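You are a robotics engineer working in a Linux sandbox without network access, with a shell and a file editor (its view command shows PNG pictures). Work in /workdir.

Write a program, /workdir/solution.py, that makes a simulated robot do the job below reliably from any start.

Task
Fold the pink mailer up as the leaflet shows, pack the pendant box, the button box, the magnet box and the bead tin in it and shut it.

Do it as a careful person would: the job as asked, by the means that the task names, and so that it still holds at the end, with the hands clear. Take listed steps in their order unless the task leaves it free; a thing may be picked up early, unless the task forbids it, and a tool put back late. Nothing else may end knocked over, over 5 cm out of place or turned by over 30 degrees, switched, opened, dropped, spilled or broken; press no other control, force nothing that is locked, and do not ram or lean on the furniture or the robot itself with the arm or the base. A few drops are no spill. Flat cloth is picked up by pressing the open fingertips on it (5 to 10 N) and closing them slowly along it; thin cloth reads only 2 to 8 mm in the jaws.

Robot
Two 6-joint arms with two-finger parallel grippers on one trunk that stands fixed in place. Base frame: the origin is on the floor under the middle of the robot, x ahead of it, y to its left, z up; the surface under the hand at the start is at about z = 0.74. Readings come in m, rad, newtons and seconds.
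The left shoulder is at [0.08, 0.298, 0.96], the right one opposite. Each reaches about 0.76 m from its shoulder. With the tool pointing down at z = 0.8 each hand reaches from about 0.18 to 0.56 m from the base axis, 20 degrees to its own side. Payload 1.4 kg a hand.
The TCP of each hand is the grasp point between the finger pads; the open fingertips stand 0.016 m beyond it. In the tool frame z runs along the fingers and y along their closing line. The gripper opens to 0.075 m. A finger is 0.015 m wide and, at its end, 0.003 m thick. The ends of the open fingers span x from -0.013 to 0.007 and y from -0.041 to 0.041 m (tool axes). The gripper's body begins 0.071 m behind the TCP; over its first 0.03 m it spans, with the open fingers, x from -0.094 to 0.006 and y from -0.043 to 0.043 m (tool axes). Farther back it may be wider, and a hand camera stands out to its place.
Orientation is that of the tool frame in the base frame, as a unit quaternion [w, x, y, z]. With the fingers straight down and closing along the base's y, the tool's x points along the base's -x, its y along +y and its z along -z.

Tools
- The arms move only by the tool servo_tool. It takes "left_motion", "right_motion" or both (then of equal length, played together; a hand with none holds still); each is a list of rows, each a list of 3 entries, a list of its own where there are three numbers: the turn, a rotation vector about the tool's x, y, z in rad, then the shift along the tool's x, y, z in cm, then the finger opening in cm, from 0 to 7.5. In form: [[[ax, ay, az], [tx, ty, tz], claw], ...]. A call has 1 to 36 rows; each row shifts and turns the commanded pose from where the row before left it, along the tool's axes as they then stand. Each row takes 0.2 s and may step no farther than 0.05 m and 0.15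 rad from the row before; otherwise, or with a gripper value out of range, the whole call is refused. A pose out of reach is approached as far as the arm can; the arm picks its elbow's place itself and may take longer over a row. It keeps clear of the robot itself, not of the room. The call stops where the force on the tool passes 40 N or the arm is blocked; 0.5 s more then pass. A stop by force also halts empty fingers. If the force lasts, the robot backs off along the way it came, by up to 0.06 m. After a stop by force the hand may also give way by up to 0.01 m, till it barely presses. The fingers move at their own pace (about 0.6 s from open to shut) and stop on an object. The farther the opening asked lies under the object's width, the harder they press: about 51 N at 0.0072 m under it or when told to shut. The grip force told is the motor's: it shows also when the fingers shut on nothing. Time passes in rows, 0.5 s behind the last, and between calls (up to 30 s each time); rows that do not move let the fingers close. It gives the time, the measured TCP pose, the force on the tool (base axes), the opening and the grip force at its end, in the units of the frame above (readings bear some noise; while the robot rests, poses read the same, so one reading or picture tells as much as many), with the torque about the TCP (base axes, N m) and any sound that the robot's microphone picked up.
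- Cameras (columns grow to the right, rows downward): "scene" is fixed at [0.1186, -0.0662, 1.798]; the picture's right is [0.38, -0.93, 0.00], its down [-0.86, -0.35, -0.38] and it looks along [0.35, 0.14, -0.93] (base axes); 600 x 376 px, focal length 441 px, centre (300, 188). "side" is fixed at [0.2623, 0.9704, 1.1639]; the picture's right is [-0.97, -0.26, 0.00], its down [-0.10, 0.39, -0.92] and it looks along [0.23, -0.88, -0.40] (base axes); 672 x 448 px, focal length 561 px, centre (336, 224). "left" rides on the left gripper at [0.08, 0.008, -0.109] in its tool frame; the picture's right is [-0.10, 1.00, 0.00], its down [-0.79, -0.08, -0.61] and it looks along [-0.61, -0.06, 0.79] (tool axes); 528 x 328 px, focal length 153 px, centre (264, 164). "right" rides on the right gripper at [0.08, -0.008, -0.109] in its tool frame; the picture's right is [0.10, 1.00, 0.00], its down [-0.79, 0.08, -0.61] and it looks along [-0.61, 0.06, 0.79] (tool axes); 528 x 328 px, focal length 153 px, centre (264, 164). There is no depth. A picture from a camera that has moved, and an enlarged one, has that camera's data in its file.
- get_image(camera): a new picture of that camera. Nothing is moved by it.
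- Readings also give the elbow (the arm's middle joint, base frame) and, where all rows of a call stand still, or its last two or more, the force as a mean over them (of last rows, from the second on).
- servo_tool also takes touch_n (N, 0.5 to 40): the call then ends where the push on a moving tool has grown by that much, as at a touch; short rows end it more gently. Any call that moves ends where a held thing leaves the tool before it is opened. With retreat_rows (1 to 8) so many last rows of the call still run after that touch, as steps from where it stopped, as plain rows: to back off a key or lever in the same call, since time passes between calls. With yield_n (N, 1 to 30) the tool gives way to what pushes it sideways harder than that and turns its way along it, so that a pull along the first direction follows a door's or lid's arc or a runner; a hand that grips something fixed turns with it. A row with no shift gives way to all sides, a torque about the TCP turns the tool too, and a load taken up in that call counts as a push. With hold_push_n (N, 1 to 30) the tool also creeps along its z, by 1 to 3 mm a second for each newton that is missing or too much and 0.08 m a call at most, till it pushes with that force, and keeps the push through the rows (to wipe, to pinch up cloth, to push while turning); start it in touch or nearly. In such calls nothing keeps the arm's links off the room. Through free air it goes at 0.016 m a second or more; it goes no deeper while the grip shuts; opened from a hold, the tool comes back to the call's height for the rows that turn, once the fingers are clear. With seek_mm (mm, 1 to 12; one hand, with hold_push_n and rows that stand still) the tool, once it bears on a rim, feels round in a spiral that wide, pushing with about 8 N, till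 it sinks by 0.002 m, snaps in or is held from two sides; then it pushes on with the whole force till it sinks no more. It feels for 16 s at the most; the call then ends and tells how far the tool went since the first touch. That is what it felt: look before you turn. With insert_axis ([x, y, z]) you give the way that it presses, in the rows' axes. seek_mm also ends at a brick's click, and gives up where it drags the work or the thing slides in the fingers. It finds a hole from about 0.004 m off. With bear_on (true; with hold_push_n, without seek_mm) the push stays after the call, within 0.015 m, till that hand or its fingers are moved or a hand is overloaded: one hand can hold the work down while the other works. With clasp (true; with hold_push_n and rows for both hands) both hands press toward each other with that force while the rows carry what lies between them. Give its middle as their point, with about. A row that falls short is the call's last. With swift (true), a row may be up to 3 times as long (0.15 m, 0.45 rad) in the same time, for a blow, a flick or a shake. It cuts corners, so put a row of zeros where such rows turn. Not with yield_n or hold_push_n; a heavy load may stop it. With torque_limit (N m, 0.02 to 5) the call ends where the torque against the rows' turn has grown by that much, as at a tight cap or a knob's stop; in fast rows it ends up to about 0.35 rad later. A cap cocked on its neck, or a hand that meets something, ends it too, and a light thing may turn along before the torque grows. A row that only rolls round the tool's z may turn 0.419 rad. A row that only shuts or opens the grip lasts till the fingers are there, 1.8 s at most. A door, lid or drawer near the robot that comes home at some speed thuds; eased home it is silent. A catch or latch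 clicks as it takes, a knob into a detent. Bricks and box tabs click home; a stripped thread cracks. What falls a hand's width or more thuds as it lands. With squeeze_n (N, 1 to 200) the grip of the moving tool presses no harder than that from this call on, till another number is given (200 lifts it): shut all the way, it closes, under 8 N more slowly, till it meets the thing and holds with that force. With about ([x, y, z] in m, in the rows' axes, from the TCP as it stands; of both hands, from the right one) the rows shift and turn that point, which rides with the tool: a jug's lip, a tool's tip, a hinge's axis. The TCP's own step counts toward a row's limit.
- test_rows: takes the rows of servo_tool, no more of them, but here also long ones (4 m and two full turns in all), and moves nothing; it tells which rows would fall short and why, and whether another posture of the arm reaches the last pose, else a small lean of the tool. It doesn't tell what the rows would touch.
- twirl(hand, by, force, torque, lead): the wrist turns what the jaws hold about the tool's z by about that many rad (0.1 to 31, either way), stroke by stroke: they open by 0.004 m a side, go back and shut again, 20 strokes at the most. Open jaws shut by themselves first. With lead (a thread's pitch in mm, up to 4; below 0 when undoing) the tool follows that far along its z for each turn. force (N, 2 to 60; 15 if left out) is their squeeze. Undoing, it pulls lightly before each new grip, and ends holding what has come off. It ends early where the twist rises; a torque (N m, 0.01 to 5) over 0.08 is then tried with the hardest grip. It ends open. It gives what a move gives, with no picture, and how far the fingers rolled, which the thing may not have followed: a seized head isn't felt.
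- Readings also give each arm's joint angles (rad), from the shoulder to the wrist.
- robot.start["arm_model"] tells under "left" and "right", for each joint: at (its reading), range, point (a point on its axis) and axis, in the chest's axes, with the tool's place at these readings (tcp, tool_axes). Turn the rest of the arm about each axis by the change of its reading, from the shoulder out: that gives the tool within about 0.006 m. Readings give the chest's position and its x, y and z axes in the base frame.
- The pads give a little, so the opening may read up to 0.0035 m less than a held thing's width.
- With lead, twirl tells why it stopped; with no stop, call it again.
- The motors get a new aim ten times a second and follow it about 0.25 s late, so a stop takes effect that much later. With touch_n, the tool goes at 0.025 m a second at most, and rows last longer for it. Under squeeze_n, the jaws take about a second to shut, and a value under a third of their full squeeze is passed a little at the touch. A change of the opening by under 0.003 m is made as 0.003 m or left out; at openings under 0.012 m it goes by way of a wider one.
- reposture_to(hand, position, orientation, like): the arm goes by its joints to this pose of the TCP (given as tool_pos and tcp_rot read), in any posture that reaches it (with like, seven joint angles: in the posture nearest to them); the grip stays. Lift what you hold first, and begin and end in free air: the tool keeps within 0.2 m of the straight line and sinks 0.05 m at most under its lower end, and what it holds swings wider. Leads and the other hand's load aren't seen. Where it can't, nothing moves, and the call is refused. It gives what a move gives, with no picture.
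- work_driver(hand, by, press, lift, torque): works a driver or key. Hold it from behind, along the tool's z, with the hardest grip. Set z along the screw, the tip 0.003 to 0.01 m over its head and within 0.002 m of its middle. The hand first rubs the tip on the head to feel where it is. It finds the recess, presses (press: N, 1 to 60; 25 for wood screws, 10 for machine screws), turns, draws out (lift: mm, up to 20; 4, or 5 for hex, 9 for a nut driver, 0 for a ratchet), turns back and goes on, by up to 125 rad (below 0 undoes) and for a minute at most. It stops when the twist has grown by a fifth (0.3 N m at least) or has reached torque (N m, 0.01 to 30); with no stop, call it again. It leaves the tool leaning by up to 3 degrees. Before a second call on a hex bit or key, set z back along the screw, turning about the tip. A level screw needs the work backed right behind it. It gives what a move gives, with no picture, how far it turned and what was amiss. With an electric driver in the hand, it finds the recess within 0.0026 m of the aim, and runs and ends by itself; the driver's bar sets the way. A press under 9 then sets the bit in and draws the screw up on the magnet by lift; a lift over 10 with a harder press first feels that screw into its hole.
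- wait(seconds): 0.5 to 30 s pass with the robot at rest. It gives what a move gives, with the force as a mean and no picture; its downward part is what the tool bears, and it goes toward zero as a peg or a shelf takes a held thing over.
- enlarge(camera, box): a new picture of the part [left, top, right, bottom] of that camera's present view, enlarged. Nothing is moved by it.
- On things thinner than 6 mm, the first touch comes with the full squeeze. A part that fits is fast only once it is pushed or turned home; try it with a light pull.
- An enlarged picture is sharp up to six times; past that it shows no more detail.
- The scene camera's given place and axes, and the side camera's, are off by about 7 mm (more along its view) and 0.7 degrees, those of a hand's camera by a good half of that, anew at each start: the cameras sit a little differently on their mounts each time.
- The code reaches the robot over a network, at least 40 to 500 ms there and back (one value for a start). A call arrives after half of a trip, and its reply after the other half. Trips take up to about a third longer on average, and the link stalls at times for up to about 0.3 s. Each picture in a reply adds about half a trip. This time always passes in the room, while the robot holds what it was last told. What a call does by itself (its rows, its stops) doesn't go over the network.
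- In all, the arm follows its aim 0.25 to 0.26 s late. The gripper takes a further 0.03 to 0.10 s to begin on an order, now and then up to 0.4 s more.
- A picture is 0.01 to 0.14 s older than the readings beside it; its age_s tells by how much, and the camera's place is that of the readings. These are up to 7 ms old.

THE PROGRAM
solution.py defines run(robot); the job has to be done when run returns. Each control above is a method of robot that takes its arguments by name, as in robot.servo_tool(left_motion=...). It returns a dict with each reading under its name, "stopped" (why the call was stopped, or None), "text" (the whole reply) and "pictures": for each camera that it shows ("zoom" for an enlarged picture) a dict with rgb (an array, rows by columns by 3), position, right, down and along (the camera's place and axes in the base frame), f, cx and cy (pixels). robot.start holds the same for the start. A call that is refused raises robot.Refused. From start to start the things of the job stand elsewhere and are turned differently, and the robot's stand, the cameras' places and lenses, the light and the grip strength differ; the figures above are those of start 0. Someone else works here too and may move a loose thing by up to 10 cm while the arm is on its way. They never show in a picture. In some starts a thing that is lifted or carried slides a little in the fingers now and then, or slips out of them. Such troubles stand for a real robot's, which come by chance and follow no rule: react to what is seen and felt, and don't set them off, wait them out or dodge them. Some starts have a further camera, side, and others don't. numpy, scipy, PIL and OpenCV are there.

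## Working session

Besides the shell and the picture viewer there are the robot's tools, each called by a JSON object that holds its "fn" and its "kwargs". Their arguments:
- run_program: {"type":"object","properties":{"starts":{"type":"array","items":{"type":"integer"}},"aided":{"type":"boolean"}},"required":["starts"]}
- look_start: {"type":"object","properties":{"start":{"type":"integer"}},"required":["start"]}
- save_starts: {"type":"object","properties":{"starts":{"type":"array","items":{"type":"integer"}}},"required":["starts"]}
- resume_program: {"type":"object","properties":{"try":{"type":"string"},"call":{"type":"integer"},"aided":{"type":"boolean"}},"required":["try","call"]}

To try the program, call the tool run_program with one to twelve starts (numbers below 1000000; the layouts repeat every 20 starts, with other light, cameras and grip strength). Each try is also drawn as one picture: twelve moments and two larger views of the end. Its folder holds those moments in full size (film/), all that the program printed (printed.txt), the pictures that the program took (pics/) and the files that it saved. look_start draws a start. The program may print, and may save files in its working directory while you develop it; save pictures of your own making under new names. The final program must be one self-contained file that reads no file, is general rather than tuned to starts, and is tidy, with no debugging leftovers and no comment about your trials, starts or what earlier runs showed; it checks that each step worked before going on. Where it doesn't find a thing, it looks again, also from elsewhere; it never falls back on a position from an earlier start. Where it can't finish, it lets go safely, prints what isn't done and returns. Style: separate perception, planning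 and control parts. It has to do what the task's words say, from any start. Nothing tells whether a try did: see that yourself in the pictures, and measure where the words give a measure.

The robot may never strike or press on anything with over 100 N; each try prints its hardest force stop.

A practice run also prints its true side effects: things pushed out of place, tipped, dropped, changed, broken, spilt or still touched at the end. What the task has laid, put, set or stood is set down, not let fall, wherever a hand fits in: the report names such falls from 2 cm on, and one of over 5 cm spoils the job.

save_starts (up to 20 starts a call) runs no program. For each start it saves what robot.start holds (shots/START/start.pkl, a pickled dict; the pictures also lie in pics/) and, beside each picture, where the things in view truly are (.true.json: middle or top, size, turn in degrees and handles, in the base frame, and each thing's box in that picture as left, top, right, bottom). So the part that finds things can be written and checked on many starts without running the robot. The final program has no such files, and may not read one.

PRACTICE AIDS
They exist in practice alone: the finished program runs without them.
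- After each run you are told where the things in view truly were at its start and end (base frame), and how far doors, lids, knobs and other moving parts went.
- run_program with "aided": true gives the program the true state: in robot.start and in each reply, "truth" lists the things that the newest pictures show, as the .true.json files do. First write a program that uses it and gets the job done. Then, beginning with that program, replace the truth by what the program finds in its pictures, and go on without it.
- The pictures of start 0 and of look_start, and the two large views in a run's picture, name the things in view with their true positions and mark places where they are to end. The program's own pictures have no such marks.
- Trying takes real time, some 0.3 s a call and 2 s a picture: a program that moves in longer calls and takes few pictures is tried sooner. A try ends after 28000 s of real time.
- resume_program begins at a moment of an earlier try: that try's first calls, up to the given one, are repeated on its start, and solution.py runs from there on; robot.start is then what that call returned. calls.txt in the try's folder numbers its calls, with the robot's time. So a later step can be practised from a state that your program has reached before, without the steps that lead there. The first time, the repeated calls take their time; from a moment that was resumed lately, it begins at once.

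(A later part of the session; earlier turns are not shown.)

```bash
cd /workdir && cat src/60_fold.py
```

```text
BACK_PLACE, FRONT_PLACE = 345.0, 445.0  # how far ahead the blank lies while that wall is raised


class Folding(Packing):
    """Steps 1 to 5 of the leaflet."""

    def pin_base(self, hand):
        self.pin(hand, *((20, 22, 16, 0) if hand == "right" else (-15, -12, 18, 20)), (-4 * SIDE[hand], 0, -26))

    def lift_edge(self, hand, push=8.0, w=50.0):
        """Lifts a flat inner wall by the friction of one finger's pad against its edge, till it stays off the table."""
        arms, s, radius, edge = self.arms, SIDE[hand], 77.5, INNER_EDGE - 4
        finger, y = -s, -22 * s
        if hand == "left":
            self.place_blank()
        else:
            self.bring_to(FRONT_PLACE)
        self.pin_base(OTHER[hand])

        def at(out, up, inward=0.0, upward=0.0, lean=10.0):
            pose = self.box.tool((s * out, y, up), (-s * tan(lean), 0, -1), FRONTWARD, w, finger)
            return self.exerting(hand, pose, (-s * inward, 0, upward), finger)

        def lifted(a):
            along, across = np.interp(a, (0, 15, 35, 45, 60), (push, 14, 14, 8, 3)), 1.8 * min(1, a / 20)
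            r = np.interp(a, (38, 55), (radius, 73))
            return at(edge - radius + r * cos(a), table + r * sin(a),
                      along * cos(a) + across * sin(a), across * cos(a) - along * sin(a), np.interp(a, (0, 25, 36, 55), (10, 2, 2, 20)))

        arms.go(hand, at(INNER_EDGE + 10, 100), at(INNER_EDGE + 10, 10))
        table = 0.0
        for _ in range(4):
            arms.go(hand, at(INNER_EDGE + 9, table), at(INNER_EDGE + 9, table, 0, -7), speed=50)
            table += (arms.force(hand)[2] - 8) / 3
            say(self, "table %.1f" % table, (hand, finger))
            if arms.force(hand)[2] > 5:
                break
        arms.go(hand, at(INNER_EDGE + 7, table, 2, -2), at(edge, table, 3, -3), at(edge, table, push, -4), speed=50)
        say(self, "edge", (hand, finger))
        arms.go(hand, at(edge, table, push, -2), *[lifted(a) for a in (2, 5, 10, 20, 30)], speed=70)
        say(self, "lift 30", (hand, finger))
        arms.go(hand, *[lifted(a) for a in (37, 42, 47, 52, 57)], speed=40)
        arms.wait(2)
        say(self, "lifted", (hand, finger))
        arms.go(hand, at(235, 65, lean=22), at(255, 75, lean=22), at(260, 130, lean=20))
        self.lift_off(OTHER[hand])
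        self.box.folds[hand + " inner"] = 20

    def turn_edge(self, hand):
        """Pinches the inner wall and turns it up. The push along it keeps the next fold from bending instead."""
        arms, box, s = self.arms, self.box, SIDE[hand]
        outer, top, inner = (box.folds[name] for name in side_panels(hand)[:3])
        ready = on_edge(box, hand, max(top + inner, 30 - outer), 44, outer)
        aside = offset(box, ready, (s * 45, 0, 0))
        arms.go(hand, shifted(aside, 70 * UP), aside)
        arms.settle(hand, aside)
        arms.shift(hand, ready.p - aside.p, speed=60)
        say(self, "astride", (hand, -s))
        self.busy.add(hand)
        arms.go(hand, ready._replace(w=0.0), squeeze_n=FULL_SQUEEZE)
        self.check_grip(hand)
        self.pin_base(OTHER[hand])
        arms.go(hand, *[self.exerting(hand, on_edge(box, hand, a), -12 * vec(s * cos(a), 0, sin(a))) for a in (32, 45, 60, 73)], speed=70)
        arms.wait(2)
        say(self, "turned", hand, OTHER[hand])
        arms.go(hand, on_edge(box, hand, 60), on_edge(box, hand, 45), speed=100)
        self.let_go(hand, depth=35)
        self.lift_off(OTHER[hand])
        box.folds.update(zip(side_panels(hand), (0, 0, 38)))

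    def crease_side(self, hand):
        inner = hand + " inner"
        self.achieve(inner, 11, 7, self.lift_edge, hand)
        self.box.folds[inner] = min(self.box.folds[inner], 25)  # some of what shows may lie in the next folds
        self.achieve(inner, 30, 24, self.turn_edge, hand)

    def carry(self, x):
        """Moves the blank by the left hand's hold on its inner wall."""
        self.box = in_place(self.box, x)
        self.arms.go("left", on_handle(self.box), speed=100)
        self.arms.settle("left", on_handle(self.box), rounds=1)
        say(self, "carried", "left")

    def bring_to(self, x):
        if not is_near(self.box, in_place(self.box, x), 20, 6):
            self.grip("left", on_handle(self.box))
            self.carry(x)
            self.let_go("left")
            self.look()

    def crease_wall(self, wall):
        self.grip("left", on_handle(self.box))
        self.carry(FRONT_PLACE if wall == "front" else self.first_place().origin[0])
        self.crease_by_ear(wall, 66)
        if wall == "back":
            self.carry(BACK_PLACE)
        self.let_go("left")

    def crease_by_ear(self, wall, goal, bend=45.0, slope=17.0):
        """The left hand lifts the blank, so that the right one can pinch an ear and turn the wall up by it."""
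        arms, box = self.arms, self.box
        ready = offset(box, on_ear(box, wall, 0, bend, 50, 6), (6, 0, 0))
        aside = offset(box, ready, (50, 0, 8))
        arms.move({"left": [on_handle(box), on_handle(box, 0, slope)], "right": [shifted(aside, 110 * UP), shifted(aside, 60 * UP)]})
        tipped(self, slope)
        arms.go("right", aside, ready, speed=100)
        say(self, "astride", "left", "right")
        moving(self, wall)
        tipped(self, 0)
        arms.move({"left": [on_handle(box)], "right": [on_ear(box, wall, 0, bend, 50, 2)]}, speed=120)
        self.busy.add("right")
        arms.go("right", *[on_ear(box, wall, 0, bend, w, 2) for w in (40, 30, 20, 10)], on_ear(box, wall, 0, bend), squeeze_n=FULL_SQUEEZE)
        arms.wait(0.5)
        self.check_grip("right")
        say(self, "ear held", "left", "right")
        arms.go("right", *[shifted(on_ear(box, wall, a, bend), -UP) for a in np.linspace(0, goal, 9)[1:]], speed=100)
        arms.wait(3)
        say(self, wall + " creased", "left", "right")
        rest = (goal - 15) * 0.62
        arms.go("right", on_ear(box, wall, rest + 15, bend), on_ear(box, wall, rest + 4, bend - 12), speed=100)
        self.let_go("right", depth=38)
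        box.folds.update({wall: rest - 3, f"right {wall} ear": 0.7 * (bend - 15)})
        moving(self)

    def overfold(self, wall, pose_at, goal, force):
        """The right hand presses a wall down toward the base, harder while it stands too high, till the fold has taken a set."""
        arms, side = self.arms, 1 if wall == "back" else -1
        pressing = self.exerting("right", pose_at(goal), force * vec(0, -0.3 * side, -1))
        arms.go("right", self.exerting("right", pose_at(141), force / 2 * vec(0, -0.5 * side, -1)), pressing, speed=40)
        for _ in range(6):
            high = height_over_wall(self.box, wall, goal, arms.tip("right")) - 4.5
            say(self, "high %.0f" % high, "right")
            arms.go("right", shifted(pressing, -np.clip(1.5 * high, -4, 10) * UP), speed=40)
        arms.wait(2)
        say(self, "dwelt", "right", "left")

    def lean_lid(self, hand, goal, way):
        """Turns the upright back wall to an angle by a wing of its lid: forward (way 1) or back (way -1)."""
        arms, box, s = self.arms, self.box, SIDE[hand]
        ready = against_wing(box, hand, box.folds["back"] - 10 * way, way)
        arms.go(hand, offset(box, ready, (s * 60, 0, 10)), ready)
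        moving(self, "back")
        arms.go(hand, against_wing(box, hand, goal, way), speed=60)
        say(self, "leant", hand)
        arms.go(hand, ready, offset(box, ready, (s * 60, 0, 10)))
        box.folds["back"] = min(goal, 91)
        moving(self)

    def raise_back(self):
        self.bring_to(BACK_PLACE)
        arms, box, start = self.arms, self.box, self.box.folds["back"]

        def at(a):
            return behind_back_wall(box, a)

        self.pin("left", -145, 0, 28)
        under = at(start - 8)
        arms.go("right", offset(box, under, (150, -60, 50)), offset(box, under, (120, 0, 0)), under)
        moving(self, "back")
        angles = [start + 5] + [a for a in (45, 60, 70, 80, 90, 100, 110, 118, 125, 132) if a > start + 10]
        arms.go("right", *[self.exerting("right", at(a), np.interp(a, (100, 132), (1.3, 4)) * vec(0, -sin(a), cos(a))) for a in angles], speed=120)
        say(self, "back 132", "right")
        self.overfold("back", at, 154, 11)
        arms.go("right", *[at(a) for a in (132, 125, 118, 105, 90, 75)], offset(box, at(75), (170, 0, 0)))
        box.folds.update({"back": 91, "left back ear": -22, "right back ear": -22})
        moving(self)
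        self.lift_off("left")

    def tilt_back(self):
        """Leans the lid back, out of the wrists' way."""
        self.pin("left", -145, 0, 28)
        self.lean_lid("right", 81, -1)
        self.lift_off("left")

    def raise_front(self):
        self.bring_to(FRONT_PLACE)
        arms, box, start = self.arms, self.box, self.box.folds["front"]

        def at(a):
            return before_front_wall(box, a)

        self.pin("left", -145, 0, 28)
        arms.go("right", offset(box, at(start), (0, -10, 100)), offset(box, at(start), (0, -18, 25)), offset(box, at(start), (0, -14, 0)))
        moving(self, "front")
        angles = [start] + [a for a in (45, 58, 70, 80, 90, 105, 120, 132) if a > start + 5]
        arms.go("right", *[self.exerting("right", at(a), 4 * vec(0, sin(a), cos(a))) for a in angles], speed=80)
        say(self, "front 132", "right")
        self.overfold("front", at, 155, 10)
        arms.go("right", *[at(a) for a in (130, 110, 90, 75)], offset(box, at(75), (0, -10, 80)))
        box.folds.update({"front": 87, "left front ear": -12, "right front ear": -8})
        moving(self)
        self.lift_off("left")

    def push_round(self, hand, pose_at, start, goal, dwell):
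        """Takes a fingertip along an arc against a fold, harder if it lags, and stays at its end while the fold takes a set."""
        arms, force = self.arms, 2.0
        angles = np.linspace(start, goal, 2 + int(abs(goal - start) / 26))

        def along(a):
            return unit(fingertip(pose_at(a + 1)) - fingertip(pose_at(a)))

        self.track()
        for first, last in zip(angles, angles[1:]):
            arms.go(hand, *[loaded(hand, pose_at(a), force * along(a)) for a in ((first + last) / 2, last)], speed=70)
            self.track()
            force = np.clip(force + 0.15 * (fingertip(pose_at(last)) - arms.tip(hand)) @ along(last), 1, 6)
            say(self, "pushed to %d f%.1f" % (last, force), hand)
        arms.settle(hand, pose_at(goal))
        arms.wait(dwell)
        say(self, "dwelt", hand, OTHER[hand])

    def start_back_ear(self, hand, goal=105.0):
        self.hold(OTHER[hand])
        arms, box, s = self.arms, self.box, SIDE[hand]
        start = box.folds[hand + " back ear"] - 8
        behind = under_wing(box, hand, start, 22)
        arms.go(hand, offset(box, behind, (s * 65, 0, 100)), offset(box, behind, (s * 60, 0, 20)), behind)
        moving(self, hand + " back ear")
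        self.push_round(hand, lambda a: under_wing(box, hand, a), start, goal, 2)
        clear = under_wing(box, hand, 45, 12)
        arms.go(hand, under_wing(box, hand, 75), clear, offset(box, clear, (s * 45, 0, 25)), offset(box, clear, (s * 60, -20, 80)))
        box.folds[hand + " back ear"] = 56
        moving(self)

    def fold_ear(self, hand, wall):
        self.hold(OTHER[hand])
        arms, box, ear = self.arms, self.box, f"{hand} {wall} ear"
        start = box.folds[ear]
        goal = (167 if wall == "back" else 150) + (4 if start > 72 else 0)
        ready = outside_ear(box, hand, wall, min(start, 80), 13)
        arms.go(hand, offset(box, backed(ready, 80), (0, 0, 30)), backed(ready, 70), ready)
        moving(self, ear)
        self.push_round(hand, lambda a: outside_ear(box, hand, wall, a), start, goal, 4)
        clear = outside_ear(box, hand, wall, 85, 10)
        arms.go(hand, *[outside_ear(box, hand, wall, a) for a in (130, 110, 95)], clear, backed(clear, 80), speed=120)
        box.folds[ear] = 93
        moving(self)

    def right_back_wall(self, hand):
        self.hold(OTHER[hand])
        self.lean_lid(hand, 88, 1)

    def crease_outer(self, hand, goal=78.0):
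        """Turns the outer wall up by the creased inner one."""
        self.hold(OTHER[hand])
        arms, box, s = self.arms, self.box, SIDE[hand]
        fold = box.folds[hand + " top"] + box.folds[hand + " inner"]
        self.grip(hand, on_inner(box, hand, box.folds[hand + " outer"], max(fold, 30)))
        moving(self, hand + " outer")
        angles = np.linspace(0, goal, 8)[1:]
        self.against_hold(hand, [on_inner(box, hand, a, 34 - a / 6) for a in angles], [1.5 * vec(-s * sin(a), 0, cos(a)) for a in angles], speed=120)
        arms.wait(3)
        say(self, "outer creased", hand, OTHER[hand])
        self.against_hold(hand, [on_inner(box, hand, a, 34 - a / 6) for a in (66, 55, 44)], (0, 0, 0), speed=120)
        self.let_go(hand, depth=35)
        say(self, "let go", hand)
        box.folds.update(with_side(box, hand, 37, 32).folds)
        moving(self)

    def roll_side(self, hand):
        """Raises the outer wall, turns the inner one over the ears, and squeezes the two together."""
        arms, box, s = self.arms, self.box, SIDE[hand]
        ready = offset(box, scooping(box, hand, 42), (s * 100, 0, 0))
        arms.go(hand, offset(box, ready, (0, 0, 60)), ready)
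        moving(self, hand + " outer")
        self.against_hold(hand, [scooping(box, hand, 42)], (-s * 1.5, 0, 0), -s, speed=100)
        say(self, "scoop", (hand, -s), OTHER[hand])
        self.against_hold(hand, [scooping(box, hand, a) for a in (52, 62, 72, 81, 90)], [(-s * f, 0, 0) for f in (2, 2.5, 3, 3.5, 4)], -s, speed=70)
        say(self, "scooped", (hand, -s), OTHER[hand])
        self.track()
        self.against_hold(hand, [squeezing(box, hand, fold) for fold in (95, 105, 120, 135, 150, 160)], (-s * 3, 0, 0), -s, speed=70)
        self.track()
        self.against_hold(hand, [over_side_wall(box, hand, w, z) for w, z in ((26, 27), (16, 24))], (-s * 1, 0, 0), speed=60)
        self.track()
        say(self, "rolled", hand, OTHER[hand])
        moving(self)

    def press_wall(self, hand, z, force, w, roll, **options):
        """The palm bears on a rolled wall. The more the hand is rolled, the harder its inner fingertip pushes outward."""
        pose = loaded(hand, over_side_wall(self.box, hand, w, z, roll), -force * UP, point=PALM)
        self.arms.go(hand, self.exerting(hand, pose, (SIDE[hand] * 0.7 * roll, 0, 0), SIDE[hand]), speed=40, may_stop=True, **options)
        say(self, "press %s" % ((z, force, w, roll),), hand)

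    def press_home(self, hand):
        self.press_wall(hand, 9, 6, 16, 2)
        self.arms.wait(1)
        say(self, "pressed home", hand)
        self.arms.go(hand, over_side_wall(self.box, hand, 16, 13), over_side_wall(self.box, hand, 16, 22), speed=60)
        say(self, "eased", hand)

    def lock_side(self, hand):
        """Presses the rolled wall down till its tab stands on the base, squeezes the tab over its slot, and lets it sink in.

        The roll widens as it goes down, and so the fingers have to be a little open for that."""
        self.hold(OTHER[hand])
        arms, box = self.arms, self.box
        if box.folds[hand + " outer"] < 80:
            arms.heard = ""
            self.roll_side(hand)
        else:
            arms.go(hand, backed(over_side_wall(box, hand, 50, 30), 80), over_side_wall(box, hand, 50, 30))
        self.busy.add(hand)
        for squeeze, force in ((25, 7), (40, 4), (25, 12)):
            self.press_wall(hand, 20, 0, 13, 3)
            self.press_wall(hand, 14, 0, 13, 3)
            self.press_wall(hand, 9, force, 16.5, 4)
            for _ in range(2):
                self.press_wall(hand, 9, force, 0, 1, squeeze_n=squeeze)
                arms.wait(1.5)
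                say(self, "press waited", hand)
                self.press_wall(hand, 9, force, 0, 6)
                self.press_wall(hand, 9, force, 13.5, 6, squeeze_n=FULL_SQUEEZE)
                arms.wait(1)
                if "click" in arms.heard:
                    self.press_home(hand)
                    box.folds.update({name: 90.0 for name in side_panels(hand)})
                    self.locked += side_panels(hand)
                    return
        self.press_wall(hand, 22, 0, 16, 0)
        raise Failure("the tab of the %s wall did not click home" % hand)

    def raise_walls(self):
        """The front and back walls. The inner walls are creased first, since the hands hold the blank by them."""
        self.crease_side("left")
        self.achieve("back", 20, 18, self.crease_wall, "back")
        self.achieve("back", 87, 80, self.raise_back)
        if self.box.folds["back"] > 85:
            self.attempt(self.tilt_back)
            self.look("back")
        self.achieve("front", 20, 18, self.crease_wall, "front")
        self.crease_side("right")
        self.achieve("front", 80, 76, self.raise_front)

    def fold_ears(self, hand):
        self.achieve(hand + " back ear", 35, 30, self.start_back_ear, hand)
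        self.achieve(hand + " back ear", 88, 75, self.fold_ear, hand, "back")
        self.achieve(hand + " front ear", 84, 75, self.fold_ear, hand, "front")

    def build_side(self, hand):
        for _ in range(3):
            self.achieve(hand + " outer", 28, 24, self.crease_outer, hand)
            if not self.locked:
                self.achieve("back", 85, 78, self.right_back_wall, hand)
            if self.attempt(self.lock_side, hand):
                self.let_go(hand, depth=55)
                self.look()
                return
            self.box.folds.update({hand + " outer": 51, hand + " top": 38, hand + " inner": 71})
            self.look(hand + " outer", hand + " inner")
        raise Failure("could not lock the %s wall" % hand)
```

```bash
cd /workdir && cat src/80_job.py src/90_run.py src/70_close.py src/55_pack.py
```

```text
class Job(Closing):
    def survey(self):
        """Looks at the flat blank from several postures, which shows the errors of arms and cameras."""
        stations = ((330, 300, 170, 5, 0, 0), (420, 250, 90, 35, 10, 0), (300, 130, 110, 5, 25, 70), (450, 130, 120, 15, 0, 80),
                    (320, 200, 70, 20, 15, 20))
        for station in stations:
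            self.step_aside({hand: over_table(hand, *station) for hand in HANDS})
            self.box = self.eyes.find_flat(self.box) or self.box
        if not self.box:
            raise Failure("could not find the blank")

    def first_place(self):
        """Where the flat blank is worked on: on the table, and short of what stands behind."""
        return Mailer((min(max(335, self.table.front + 50), self.table.back - 318), 0, TABLE), -90)

    def clear_table(self):
        self.find_items(*ITEMS)
        log("table", self.table.front, self.table.back)
        self.clear = clearance(self.table, self.box, self.first_place())
        for name in ITEMS:
            if self.clear[self.table.cells(self.items[name].xy)] < 50:
                self.park(name)

    def place_blank(self):
        goal = self.first_place()
        for _ in range(9):
            self.step_aside({hand: at_rest(goal, hand) for hand in HANDS})
            box = self.eyes.find_flat(self.box)
            if box:
                self.box = box
            else:
                self.look()
            if np.linalg.norm(self.box.origin - goal.origin) < 10 and abs(wrap(self.box.yaw - goal.yaw)) < 3:
                return
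            self.slide(next_stroke(self.box, goal))
        raise Failure("could not slide the blank into place")

    def lay_out(self):
        self.place_blank()
        self.survey()

    def fill(self):
        self.hold("left", PACKING_PLACE)
        self.arms.go("left", backed(self.held, 0, 16), over_side_wall(self.box, "left", 16, 24), speed=60, may_stop=True)
        self.press_home("left")  # the hold may have drawn its tab up a little
        self.let_go("left", depth=55)
        self.look()
        self.pack()

    def steps(self):
        return [("find the blank", self.survey),
                ("make room for it", self.clear_table),
                ("slide it into place", self.lay_out),
                ("raise the front and back walls", self.raise_walls),
                ("fold the left ears in", lambda: self.fold_ears("left")),
                ("roll and lock the left wall", lambda: self.build_side("left")),
                ("fold the right ears in", lambda: self.fold_ears("right")),
                ("roll and lock the right wall", lambda: self.build_side("right")),
                ("pack the four things", self.fill),
                ("bend the lid's flaps", self.bend_flaps),
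                ("shut the lid", self.shut)]


def run(robot):
    job = Job(robot)
    steps = job.steps()
    try:
        while steps:
            steps[0][1]()
            del steps[0]
    except Failure as failure:
        print("Giving up:", failure)
        job.withdraw(*HANDS)
    for doubt in job.doubts:
        print("Not certain:", doubt)
    print("Not done: " + "; ".join(name for name, _ in steps) if steps else "The mailer is folded, packed and shut.")


class Closing(Folding):
    """Steps 6 and 7 of the leaflet."""

    def hold_tuck(self, hand):
        """Holds the lid by its tuck flap, with the other hand free."""
        if hand not in self.busy:
            self.grip(hand, on_tuck(self.box, hand), 50, 45)
        if OTHER[hand] in self.busy:
            self.let_go(OTHER[hand])

    def fold_wing(self, hand, goal=163.0):
        """Sweeps a wing round with one finger, by opening and shutting the hand, while the other finger backs the lid."""
        self.hold_tuck(OTHER[hand])
        arms, box = self.arms, self.box
        start = box.folds[hand + " wing"]
        ready = round_wing(box, hand, start, 14)
        arms.go(hand, offset(box, backed(ready, 65), (0, -40, 0)), backed(ready, 45), ready)
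        moving(self, hand + " wing")
        for angles in (np.linspace(start, 90, 7), np.linspace(105, goal, 5)):
            arms.go(hand, *[round_wing(box, hand, a) for a in angles], speed=50)
            say(self, "wing %d" % angles[-1], (hand, SIDE[hand]), OTHER[hand])
        arms.wait(4)
        say(self, "dwelt", hand)
        clear = round_wing(box, hand, 80)
        arms.go(hand, *[round_wing(box, hand, a) for a in (145, 125, 105)], clear, backed(clear, 60), speed=100)
        box.folds[hand + " wing"] = 98
        moving(self)

    def press_rim(self, hand, force=14):
        pose = on_rim(self.box, hand)
        if hand not in self.busy:
            self.arms.go(hand, shifted(backed(pose, 70), 20 * UP), shifted(pose, 10 * UP))
            self.arms.settle(hand, shifted(pose, 10 * UP))
            self.arms.go(hand, pose, speed=50)
        self.busy.add(hand)
        self.arms.go(hand, loaded(hand, pose, -force * UP), speed=50)
        say(self, "rim", hand)

    def fold_tuck(self, hand, goal=101.0):
        if hand not in self.busy:
            self.grip(hand, on_tuck(self.box, hand), 50, 45)
        self.press_rim(OTHER[hand])
        arms, box = self.arms, self.box
        now = box.folds["lid"], box.folds["tuck"]
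        moving(self, "back")
        arms.go(hand, *[on_tuck(with_lid(box, *folds), hand) for folds in np.linspace(now, (-20, goal), 8)[1:]], speed=100)
        arms.wait(4)
        say(self, "tuck", hand, OTHER[hand])
        arms.go(hand, *[on_tuck(with_lid(box, *folds), hand) for folds in ((-12, 80), (-5, 62))], speed=100)
        self.let_go(hand, depth=45)
        box.folds.update({"lid": -3, "tuck": 57})
        moving(self)

    def shut_lid(self, hand):
        """Squeezes the tuck toward the lid till its tip has passed behind the front wall, then presses the lid down."""
        self.press_rim(OTHER[hand])
        arms, box = self.arms, self.box
        ready = over_ridge(box, hand, 8, 12)
        arms.go(hand, offset(box, backed(ready, 40), (0, -10, 15)), ready)
        moving(self, "back")
        states = [(box.folds["lid"], box.folds["tuck"], 8), (2, 85, 2), (10, 107, -2), (36, 109, 15), (59, 108, 30)]
        for first, last in zip(states, states[1:]):
            arms.go(hand, *[over_ridge(with_lid(box, lid, tuck), hand, tilt) for lid, tuck, tilt in np.linspace(first, last, 4)[1:]], speed=60)
            say(self, "ridge %s" % (last,), (hand, SIDE[hand]), OTHER[hand])
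        self.press_lid(hand, 62, 66, 70, 77, 84, 90)

    def press_again(self, hand):
        self.press_rim(OTHER[hand])
        self.arms.go(hand, *[shifted(on_lid(self.box, hand, 77), z * UP) for z in (70, 25)])
        self.press_lid(hand, 77, 84, 90)

    def press_lid(self, hand, *angles):
        for lid, force in [(lid, 2 + (lid - 62) / 14) for lid in angles] + [(90, 8)]:
            self.arms.go(hand, self.exerting(hand, on_lid(self.box, hand, lid), force * vec(0, -cos(lid), -sin(lid)), -SIDE[hand]), speed=50)
            say(self, "down %s" % lid, (hand, -SIDE[hand]))
        self.arms.wait(4)
        say(self, "pressed", (hand, -SIDE[hand]))
        self.box.folds.update({"lid": 90, "tuck": 90})
        self.lift_off(*HANDS, height=70)

    def bend_flaps(self):
        self.look()
        self.achieve("right wing", 86, 78, self.fold_wing, "right")
        self.achieve("left wing", 86, 78, self.fold_wing, "left")
        self.achieve("tuck", 45, 35, self.fold_tuck, "right")

    def shut(self):
        """A lid that is nearly down is pressed again; one that has sprung up is opened by its tuck flap for another try."""
        for _ in range(4):
            if 20 < self.box.folds["lid"] < 70:
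                self.attempt(self.fold_tuck, "right")
                self.look("lid", "tuck")
                self.bend_flaps()
            self.attempt(self.shut_lid if self.box.folds["lid"] < 70 else self.press_again, "right")
            self.look("lid")
            if self.box.folds["lid"] >= 85:
                return
        raise Failure("the lid stays at %.0f degrees" % self.box.folds["lid"])


class Packing(Moves):
    """Finds the items, puts them aside and stacks them in the mailer."""

    def look_for(self, *names):
        """Looks over the table, with the arms out of the way, till all of these have been seen. Gives those that weren't."""
        missing = {name: self.items[name].xy if name in self.items else self.box.origin[:2] for name in names}
        for lookout in LOOKOUTS:
            self.step_aside({hand: over_table(hand, *lookout) for hand in HANDS})
            table, items = self.eyes.scan_table(self.box, missing)
            self.table = self.table or table
            self.items.update(items)
            missing = {name: place for name, place in missing.items() if name not in items}
            if not missing:
                break
        return list(missing)

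    def find_items(self, *names):
        missing = self.look_for(*names)
        if missing and self.look_for(*missing):
            raise Failure("could not find the " + " or the ".join(missing))

    def others(self, name):
        return [item for item in self.items.values() if item.name != name]

    def reach_for(self, hand, item, leans):
        """Brings the open hand over an item. Gives the grasp, or None if there is none."""
        for heading, lean, width in grasps(hand, item, self.others(item.name), leans):
            pose = on_item(item.xy, heading, lean)
            way = [shifted(pose, z * UP) for z in (HOVER + 60, HOVER)]
            if not touches(self.box, hand, pose) and self.arms.can_go(hand, *way, pose, shifted(pose, (-24, 0, -2))):
                self.arms.go(hand, *way)
                return heading, lean, width
        return None

    def drag_nearer(self, hand, item):
        """Pulls an item that no grasp reaches toward the middle of the hand's range, with a fingertip on its top."""
        arms, s = self.arms, SIDE[hand]
        outward = turn(bearing(hand, item.xy) * UP)
        pull = 60 * unit(vec(430, -330 * s, 0) - (*item.xy, 0))
        for lean in (20, 0, 35, 50):
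            R = outward @ axes((sin(lean), 0, -cos(lean)), (0, -s, 0))
            pose = Pose(vec(*item.xy, TABLE + ITEM_HEIGHT) + pull / 8 - R @ FINGERTIP, R, 0.0)
            way = [shifted(pose, 90 * UP), shifted(pose, 10 * UP)]
            if not touches(self.box, hand, pose, 3) and arms.can_go(hand, *way, pose, shifted(pose, pull)):
                arms.go(hand, *way)
                arms.go(hand, loaded(hand, pose, -5 * UP), loaded(hand, shifted(pose, pull), pull / 30 - 5 * UP), speed=50, may_stop=True)
                say(self, "dragged", hand)
                self.lift_off(hand)
                return
        raise Failure("the %s lies out of reach" % item.name)

    def pick(self, name, leans):
        """Takes an item. Gives the hand and the grasp, or None if it needs other leans."""
        arms, stayed = self.arms, False
        for _ in range(8):
            item = self.items[name]
            hand = "left" if item.xy[1] > 0 else "right"
            grasp = self.reach_for(hand, item, leans)
            if not grasp and len(leans) == 1:
                return None
            if grasp:
                # In the arm's shade the hand's camera may miss an item that the scene camera has twice shown here.
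                seen = self.eyes.identify([name], item.xy, 24, hand) or stayed and item
                if seen:
                    self.items[name] = seen
                    heading, lean, width = grasp
                    swing = 0 if name == "bead tin" else wrap(seen.yaw - item.yaw, 90 if name == "magnet box" else 180)
                    if abs(swing) > 12 or np.linalg.norm(seen.xy - item.xy) > 14:
                        continue
                    if self.close_on(hand, on_item(seen.xy, heading + swing, lean), width):
                        return hand, heading + swing, lean, width
                arms.shift(hand, 80 * UP)
            else:
                self.drag_nearer(hand, item)
            self.find_items(name)
            stayed = np.linalg.norm(self.items[name].xy - item.xy) < 8
        raise Failure("could not take hold of the " + name)

    def close_on(self, hand, pose, width):
        arms = self.arms
        if not arms.go(hand, shifted(pose, 22 * UP), may_stop=True):
            arms.settle(hand, shifted(pose, 22 * UP))
            arms.shift(hand, -22 * UP, touch_n=10, may_stop=True)
        say(self, "down", hand)
        if arms.tip(hand)[2] < TABLE + 10:
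            arms.shift(hand, 0 * UP, w=0, squeeze_n=ITEM_SQUEEZE, may_stop=True)
            say(self, "closed on %d" % width, hand)
            if self.holds(hand, width):
                return True
        arms.shift(hand, 0 * UP, w=75, may_stop=True)
        arms.shift(hand, HOVER * UP)
        return False

    def holds(self, hand, width):
        return -5 < self.arms.as_read(hand).w - width < 3

    def bring(self, hand, width, *poses, **options):
        """Carries the item through these poses. Tells whether it is still in the fingers."""
        stopped = self.arms.go(hand, *poses, carrying=True, may_stop=True, **options)
        say(self, "brought", hand)
        return self.holds(hand, width) and "left the tool" not in (stopped or "")

    def set_down(self, hand, width, z):
        """Lowers the held item till it bears, the fingertips no lower than z, and lets go."""
        arms = self.arms
        done = self.bring(hand, width, shifted(arms.aim(hand), (z - arms.tip(hand)[2]) * UP), speed=20, touch_n=5)
        arms.go(hand, arms.pose(hand)._replace(w=min(width + 12, 75)))
        return done

    def park(self, name):
        """Sets an item down at the side, where it is out of the way and easy to take."""
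        arms = self.arms
        for _ in range(4):
            hand, heading, lean, width = self.pick(name, (LEAN, 32, 38, 13, 0, -7))
            item, z = self.items[name], arms.tip(hand)[2]
            spot = parking_spot(self.table, self.clear, hand, self.others(name))
            swing = wrap(bearing(hand, spot) - bearing(hand, item.xy))
            for swing in (swing, 0, -heading):
                way = [on_item(xy, heading + a, lean, z + up, 0) for xy, a, up in ((item.xy, 0, 28), (spot, swing, 28), (spot, swing, 8))]
                if arms.can_go(hand, *way):
                    break
            done = self.bring(hand, width, *way, speed=150) and self.set_down(hand, width, z - 3)
            arms.shift(hand, 100 * UP)
            if done:
                self.items[name] = item._replace(xy=spot, yaw=item.yaw + swing)
                return
            self.find_items(name)
        raise Failure("could not put the %s aside" % name)

    def stow(self, name, level):
        """Takes an item to the stack in the middle of the mailer. Tells whether it was set down there."""
        arms, box, done = self.arms, self.box, False
        grasp = self.pick(name, (LEAN,))
        if not grasp:
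            self.park(name)
            return False
        hand, _, _, width = grasp
        depth = arms.tip(hand)[2] - TABLE
        way = into_box(box, hand, level, depth)
        if self.bring(hand, width, shifted(arms.aim(hand), 28 * UP), *way[:-1], speed=150):
            arms.settle(hand, way[-2], carrying=True, may_stop=True)
            if self.holds(hand, width) and self.bring(hand, width, shifted(arms.aim(hand), way[-1].p - way[-2].p), speed=80):
                done = self.set_down(hand, width, TABLE + BOARD + depth - 3)
        say(self, "stowed", hand)
        arms.shift(hand, max(TABLE + WALL + 30 - arms.tip(hand)[2], 0) * UP, speed=120)
        if abs(box.local(arms.tip(hand))[0]) < 175:
            arms.go(hand, *[shifted(pose, 10 * UP, arms.aim(hand).w) for pose in way[2:0:-1]])
        return done

    def shows_in_mailer(self, name, level, reach):
        self.step_aside({hand: over_table(hand, *LOOKOUTS[0]) for hand in HANDS})
        return self.eyes.identify([name], self.box.origin[:2], reach, z=TABLE + BOARD + (level + 1) * ITEM_HEIGHT)

    def pack(self):
        """Stacks the items in the mailer. One that gets lost on the way is looked for on the table first."""
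        for level, name in enumerate(ITEMS):
            self.find_items(name)
            for _ in range(6):
                if self.stow(name, level) and self.shows_in_mailer(name, level, 24):
                    break
                if self.look_for(name):
                    if not self.shows_in_mailer(name, level, 60):
                        self.doubts.append("the %s is neither on the table nor to be seen in the mailer" % name)
                    break
            else:
                raise Failure("could not pack the " + name)
            del self.items[name]
```

```bash
cd /workdir && cat src/50_moves.py src/40_arms.py; cat dev/mk.sh dev/final.py dev/sum.sh
```

```text
FOLDING_PLACE, PACKING_PLACE = 430.0, 415.0  # how far ahead the mailer is held once its walls stand


class Moves:
    """The moves that several steps share. Places and directions are given in the mailer's frame."""

    def __init__(self, robot):
        self.arms = Arms(robot)
        self.eyes = Eyes(self.arms)
        self.box = self.table = self.clear = None
        self.items, self.doubts = {}, []
        self.locked = []  # the panels of the finished side walls
        self.busy = set()  # the hands that hold or press the mailer
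        self.holder = self.held = self.held_at = None  # the hand that keeps it in place, its pose, and where it grips

    def exerting(self, hand, pose, force, finger=0):
        return loaded(hand, pose, self.box.direction(force), finger)

    def step_aside(self, poses):
        """Takes hands to poses in free air. If that is stopped, each goes alone and more slowly."""
        if poses and self.arms.move({hand: [pose] for hand, pose in poses.items()}, may_stop=True):
            for hand, pose in poses.items():
                self.arms.go(hand, pose, speed=100, spin=20, may_stop=True)

    def look(self, *doubtful):
        """Takes the free hands aside and looks at the mailer. If it doesn't show, both hands let go and look from elsewhere."""
        for lookout in (None, None) + LOOKOUTS:
            free = [hand for hand in HANDS if hand not in self.busy]
            self.step_aside({hand: over_table(hand, *lookout) if lookout else at_rest(self.box, hand) for hand in free})
            box = self.eyes.follow(self.box, doubtful, self.locked, free)
            if box:
                self.box = box
                self.held_at = self.holder and box.local(self.arms.tip(self.holder))
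                return
            self.withdraw(*self.busy)
        raise Failure("lost sight of the mailer")

    def achieve(self, panel, good, enough, step, *arguments):
        """Repeats a step till the cameras show its fold at a good angle. At the last try, enough will do."""
        for _ in range(3):
            if self.box.folds[panel] >= good:
                return
            self.attempt(step, *arguments)
            self.look(panel)
        if self.box.folds[panel] < enough:
            raise Failure("the %s stays at %.0f degrees" % (panel, self.box.folds[panel]))

    def attempt(self, step, *arguments):
        """Tells whether a step went through. If not, both hands draw back."""
        try:
            step(*arguments)
            return True
        except Failure as failure:
            print("Drawing back:", failure)
            self.withdraw(*HANDS)
            return False

    def withdraw(self, *hands):
        """Opens the fingers and draws them back along their own way, whatever they touch.

        The hand that holds goes last. A hand that the other arm kept from leaving goes once more."""
        arms, goals = self.arms, {}
        for hand in sorted(hands, key=lambda hand: (hand == self.holder, hand in self.busy)):
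            pose = arms.pose(hand)
            w = max(pose.w, 36) if hand in self.busy else pose.w
            goals[hand] = shifted(backed(pose, 75, w), 50 * UP)
            for goal in (backed(pose, 2, w), backed(pose, 70, w), goals[hand]):
                arms.go(hand, goal, speed=100, may_stop=True)
                say(self, "withdrew", hand)
            self.release(hand)
        for hand, goal in goals.items():
            if np.linalg.norm(arms.pose(hand).p - goal.p) > 40:
                arms.go(hand, goal, speed=100, may_stop=True)

    def release(self, hand):
        self.busy.discard(hand)
        if hand == self.holder:
            self.holder = None

    def pin(self, hand, x, y, lean, forward=0, force=(0, 0, -24), above=80):
        """Presses the card to the table with shut fingers."""
        pose = pinning(self.box, hand, x, y, lean, forward)
        self.arms.go(hand, shifted(pose, above * UP), shifted(pose, 12 * UP))
        self.arms.go(hand, pose, self.exerting(hand, pose, force), speed=60)
        say(self, "pin", hand)

    def grip(self, hand, pose, w=44.0, depth=50.0):
        """Comes in along the open fingers and shuts them on the card."""
        self.arms.go(hand, shifted(backed(pose, depth + 5, w), 40 * UP), backed(pose, depth, w), backed(pose, 0, w))
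        self.busy.add(hand)
        self.arms.go(hand, pose, squeeze_n=FULL_SQUEEZE)
        say(self, "gripped", hand)
        self.check_grip(hand)

    def has_card(self, hand):
        log("   w %.1f" % self.arms.as_read(hand).w)
        return 0.5 < self.arms.as_read(hand).w < 13

    def check_grip(self, hand):
        if not self.has_card(hand):
            raise Failure("the %s hand has no hold of the card" % hand)

    def let_go(self, hand, w=36.0, depth=45.0):
        pose = self.arms.pose(hand)
        self.arms.go(hand, backed(pose, 0, w))
        self.arms.go(hand, backed(pose, depth, w), shifted(backed(pose, depth + 5, w), 45 * UP))
        self.release(hand)

    def lift_off(self, *hands, height=110):
        poses = {hand: self.arms.pose(hand)._replace(w=self.arms.aim(hand).w) for hand in hands}
        self.arms.move({hand: [shifted(pose, 3 * UP), shifted(pose, height * UP)] for hand, pose in poses.items()})
        self.busy -= set(hands)

    def hold(self, hand, x=FOLDING_PLACE):
        """Holds the mailer in place by a finished side wall, or else by the front wall."""
        def grasp(box):
            return on_side_wall(box, hand, 0, 12, 46) if hand + " outer" in self.locked else on_front_wall(box, hand)

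        if self.holder != hand:
            self.grip(hand, grasp(self.box))
            if self.holder:
                self.let_go(self.holder)
            self.holder, self.held_at = hand, None
        goal = in_place(self.box, x)
        if not is_near(self.box, goal, 12, 3):
            self.arms.go(hand, grasp(goal), speed=100)
            self.box, self.held_at = goal, None
        if self.held_at is None:
            self.held = self.arms.aim(hand)
            self.look()

    def track(self):
        """The mailer goes with the hand that holds it."""
        self.box.origin[:2] += (self.arms.tip(self.holder) - self.box.world(self.held_at))[:2]

    def against_hold(self, hand, poses, forces, finger=0, **options):
        """Takes a hand through poses in which it exerts these forces, while the other hand bears them."""
        forces = np.broadcast_to(forces, (len(poses), 3))
        self.arms.move({hand: [self.exerting(hand, pose, force, finger) for pose, force in zip(poses, forces)],
                        self.holder: [self.exerting(self.holder, self.held, -force) for force in forces]}, **options)

    def slide(self, goal, press=6.0):
        """Drags the flat blank to a new place with a fingertip of each hand."""
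        arms, start = self.arms, self.box
        steps = 2 + int(max(abs(wrap(goal.yaw - start.yaw)) / 12, np.linalg.norm(goal.origin - start.origin) / 45))
        stages = slide_stages(start, goal, steps)
        spots = {hand: finger_spot(hand, stages, self.table.front) for hand in HANDS}
        ways = {hand: [Pose(stage.world(spots[hand]), axes((0.1, 0.33 * s, -1), (-1, 0, 0)), 0.0) for stage in stages]
                for hand, s in SIDE.items()}
        ways = {hand: [shifted(pose, -pose.R @ FINGERTIP) for pose in way] for hand, way in ways.items()}
        arms.move({hand: [shifted(way[0], 100 * UP), shifted(way[0], 12 * UP)] for hand, way in ways.items()})
        bias = {hand: 0 * UP for hand in HANDS}
        for _ in range(4):
            arms.move({hand: [loaded(hand, shifted(way[0], bias[hand]), -press / 2 * UP)] for hand, way in ways.items()}, speed=50)
            say(self, "slide down", *HANDS)
            bias = {hand: bias[hand] - (2.5 if arms.force(hand)[2] < 3 else 0) * UP for hand in HANDS}
            if min(arms.force(hand)[2] for hand in HANDS) >= 3:
                break
        bias = {hand: bias[hand] - 1.5 * UP for hand in HANDS}
        for k in list(range(1, steps)) + [steps - 1] * 2:
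            misses = {hand: (fingertip(way[k]) - arms.tip(hand)) * (1, 1, 0) for hand, way in ways.items()}
            if k == steps - 1 and max(map(np.linalg.norm, misses.values())) < 4:
                break
            poses = {}
            for hand, way in ways.items():
                bias[hand] = bias[hand] + np.clip((arms.force(hand)[2] - press - 2) / 3.5, -2, 2) * UP
                poses[hand] = [loaded(hand, shifted(way[k], bias[hand] + 2 * UP), press * (0.7 * unit(way[k].p - way[k - 1].p) - UP))]
            arms.move(poses, speed=100)
            for hand, way in ways.items():
                bias[hand] = bias[hand] + np.clip(0.7 * (fingertip(way[k]) - arms.tip(hand)), -10, 10) * (1, 1, 0)
            self.box = stages[k]
            say(self, "slid", *HANDS)
        self.box = stages[-1]
        self.lift_off(*HANDS)


# ----------------------------------------------------------------------------
# Control
# ----------------------------------------------------------------------------

ROW_TIME, ROW_SHIFT, ROW_TURN, CALL_ROWS = 0.2, 48.0, 8.3, 36
ITEM_SQUEEZE, FULL_SQUEEZE = 25, 200


def as_rows(way):
    return [[np.radians(turn_between(a.R, b.R)).tolist(), (a.R.T @ (b.p - a.p) / 10).tolist(), float(np.clip(b.w / 10, 0, 7.5))]
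            for a, b in zip(way, way[1:])]


class Arms:
    """Moves the hands through poses. These are true poses, as far as the arms' errors are known."""

    def __init__(self, robot):
        self.robot, self.reading, self.heard = robot, robot.start, ""
        self.errors = {hand: np.zeros(9) for hand in HANDS}
        self.told = {hand: self.as_read(hand) for hand in HANDS}

    def call(self, name, **arguments):
        try:
            reply = getattr(self.robot, name)(**arguments)
        except self.robot.Refused as refusal:
            raise Failure("the robot refused a call: %s" % refusal)
        if "left_tool_pos" in reply:
            self.reading = reply
        self.heard += " ".join(re.findall(r"heard: .*", reply["text"]))
        return reply

    def as_read(self, hand):
        w, x, y, z = self.reading[hand + "_tcp_rot"]
        return Pose(1000 * vec(*self.reading[hand + "_tool_pos"]), Rotation.from_quat([x, y, z, w]).as_matrix(),
                    1000 * self.reading[hand + "_grip_width"])

    def to_true(self, hand, pose):
        return moved(misreading(hand, joints_for(hand, pose)[0], self.errors[hand]), pose)

    def to_told(self, hand, pose):
        errors = self.errors[hand]
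        q = joints_for(hand, shifted(pose, -errors[:3]))[0] - errors[3:]
        return within_joints(hand, moved(np.linalg.inv(misreading(hand, q, errors)), pose))

    def pose(self, hand):
        return self.to_true(hand, self.as_read(hand))

    def aim(self, hand):
        return self.to_true(hand, self.told[hand])

    def tip(self, hand, finger=0):
        return fingertip(self.pose(hand), finger)

    def force(self, hand):
        return vec(*self.reading[hand + "_contact_force"])

    def lag(self, hand):
        """From where the fingertip is to where it was told to be."""
        return fingertip(self.aim(hand)) - self.tip(hand)

    def wait(self, seconds):
        self.call("wait", seconds=seconds)

    def move(self, ways, speed=200.0, spin=40.0, carrying=False, may_stop=False, **options):
        """Takes each hand through its list of poses, in step. Gives the reason of a stop, which fails unless it may stop.

        The robot stops when a thing leaves the fingers. Unless they are carrying it, the move then goes on."""
        count = max(map(len, ways.values()))
        ahead = [{hand: self.to_told(hand, way[min(i, len(way) - 1)]) for hand, way in ways.items()} for i in range(count)]
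        for _ in range(30):
            rows = [{hand: self.told[hand] for hand in ways}]
            for goal in ahead:
                legs = {hand: (rows[-1][hand], goal[hand]) for hand in ways}
                count = max(max(np.linalg.norm(b.p - a.p) / min(speed * ROW_TIME, ROW_SHIFT),
                                np.linalg.norm(turn_between(a.R, b.R)) / min(spin * ROW_TIME, ROW_TURN)) for a, b in legs.values())
                count = max(1, int(np.ceil(count - 1e-3)))
                rows += [{hand: between(a, b, (k + 1) / count) for hand, (a, b) in legs.items()} for k in range(count)]
            stopped, last = self.play(rows[:CALL_ROWS + 1], options)
            ahead = rows[last + (not stopped):]
            if not ahead or stopped and (carrying or "left the tool" not in stopped):
                break
        if stopped and not may_stop:
            raise Failure("a move was stopped: " + stopped)
        return stopped

    def play(self, rows, options):
        """One call. Gives the reason of a stop, and the last row that was begun."""
        ways = {hand: [row[hand] for row in rows] for hand in rows[0]}
        reply = self.call("servo_tool", **{hand + "_motion": as_rows(way) for hand, way in ways.items()}, **options)
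        short = re.search(r"hand out of reach.*", reply["text"])
        stopped = reply["stopped"] or (short and short.group(0))
        row = re.search(r"row (\d+)", stopped or "")
        last = min(int(row.group(1)), len(rows) - 1) if row else len(rows) - 1
        for hand in set(HANDS) - set(ways) if reply["stopped"] else ():  # a stop also resets the command of a hand at rest
            self.told[hand] = self.as_read(hand)._replace(w=self.told[hand].w)
        for hand, way in ways.items():
            a, b, now = way[last - 1], way[last], self.as_read(hand)
            step = b.p - a.p
            if "now the measured one" in (stopped or "") or hand + " hand out of reach" in reply["text"]:
                self.told[hand] = now._replace(w=b.w)
            elif stopped and step @ step > 1e-6:
                self.told[hand] = b._replace(p=a.p + step * ((now.p - a.p) @ step) / (step @ step))
            else:
                self.told[hand] = b
        return stopped, last

    def can_go(self, hand, *poses):
        """Whether the arm would get through these poses, by the robot's own test."""
        way = [self.told[hand]] + [self.to_told(hand, pose) for pose in poses]
        way = way[:1] + [between(a, b, share) for a, b in zip(way, way[1:]) for share in (0.25, 0.5, 0.75, 1)]
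        return "fall short" not in self.call("test_rows", **{hand + "_motion": as_rows(way)})["text"]

    def go(self, hand, *poses, **options):
        return self.move({hand: list(poses)}, **options)

    def shift(self, hand, by, w=None, **options):
        return self.go(hand, shifted(self.aim(hand), by, w), **options)

    def settle(self, hand, pose, finger=0, rounds=2, limit=12.0, **options):
        """Adds to the command what the arm gives under its load, so that the fingertip gets to the pose."""
        for _ in range(rounds):
            miss = fingertip(pose, finger) - self.tip(hand, finger)
            if np.linalg.norm(miss) < 1.5:
                break
            self.shift(hand, miss * min(1.0, limit / np.linalg.norm(miss)), speed=60, **options)
#!/bin/bash
# mk.sh [main] -> solution.py (development build)
cd /workdir; cat src/[0-8]*.py dev/devx.py ${1:-dev/main.py} > solution.py; python3 -m py_compile solution.py
"""Builds the clean solution.py from src/."""
import ast, glob, sys
src=''.join(open(f).read() for f in sorted(glob.glob('/workdir/src/[0-9]*.py')))
drop=set()
for node in ast.walk(ast.parse(src)):
    if isinstance(node,ast.Expr) and isinstance(node.value,ast.Call) and isinstance(node.value.func,ast.Name) and node.value.func.id in('say','seen','seen_item','tipped','moving','log','snap'):
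        drop|=set(range(node.lineno,node.end_lineno+1))
out=''.join(l for i,l in enumerate(src.splitlines(True),1) if i not in drop)
ast.parse(out)
open(sys.argv[1] if len(sys.argv)>1 else '/workdir/solution.py','w').write(out)
print(len(out.splitlines()),'lines; longest',max(map(len,out.splitlines())))
#!/bin/bash
# sum.sh [run] : steps tried, failures and the last sight of each start
cd /workdir/runs; n=${1:-$(ls | tail -1 | cut -d_ -f1)}
for d in $(ls -d ${n}_start* | sort -V); do echo "## $d $(grep "checkpoint" $d/log.txt | sed 's/== checkpoint //; s/ call.*//; s/^[a-z]*-//; s/creaseside/cs/; s/creasewall/cw/; s/raiseback/rb/; s/raisefront/rf/; s/startbackear/sbe/; s/foldear/fe/; s/rightbackwall/rbw/; s/creaseouter/co/; s/lockside/lk/; s/foldwing/fw/; s/foldtuck/ft/; s/shutlid/sl/; s/tiltback/tb/' | grep -v "^cal\|^clear\|^walls\|ears$\|side$\|^flaps\|^shut$" | tr '\n' ' ')"
grep "FAILURE\|PRINT\|leant on\|force on\|blocked\|heard: [^c]" $d/log.txt | sed 's/hand out of reach, approached as far as the arm can/OOR/' | cut -c1-200 | head -8; grep " see " $d/log.txt | tail -1 | cut -c1-150; done
```

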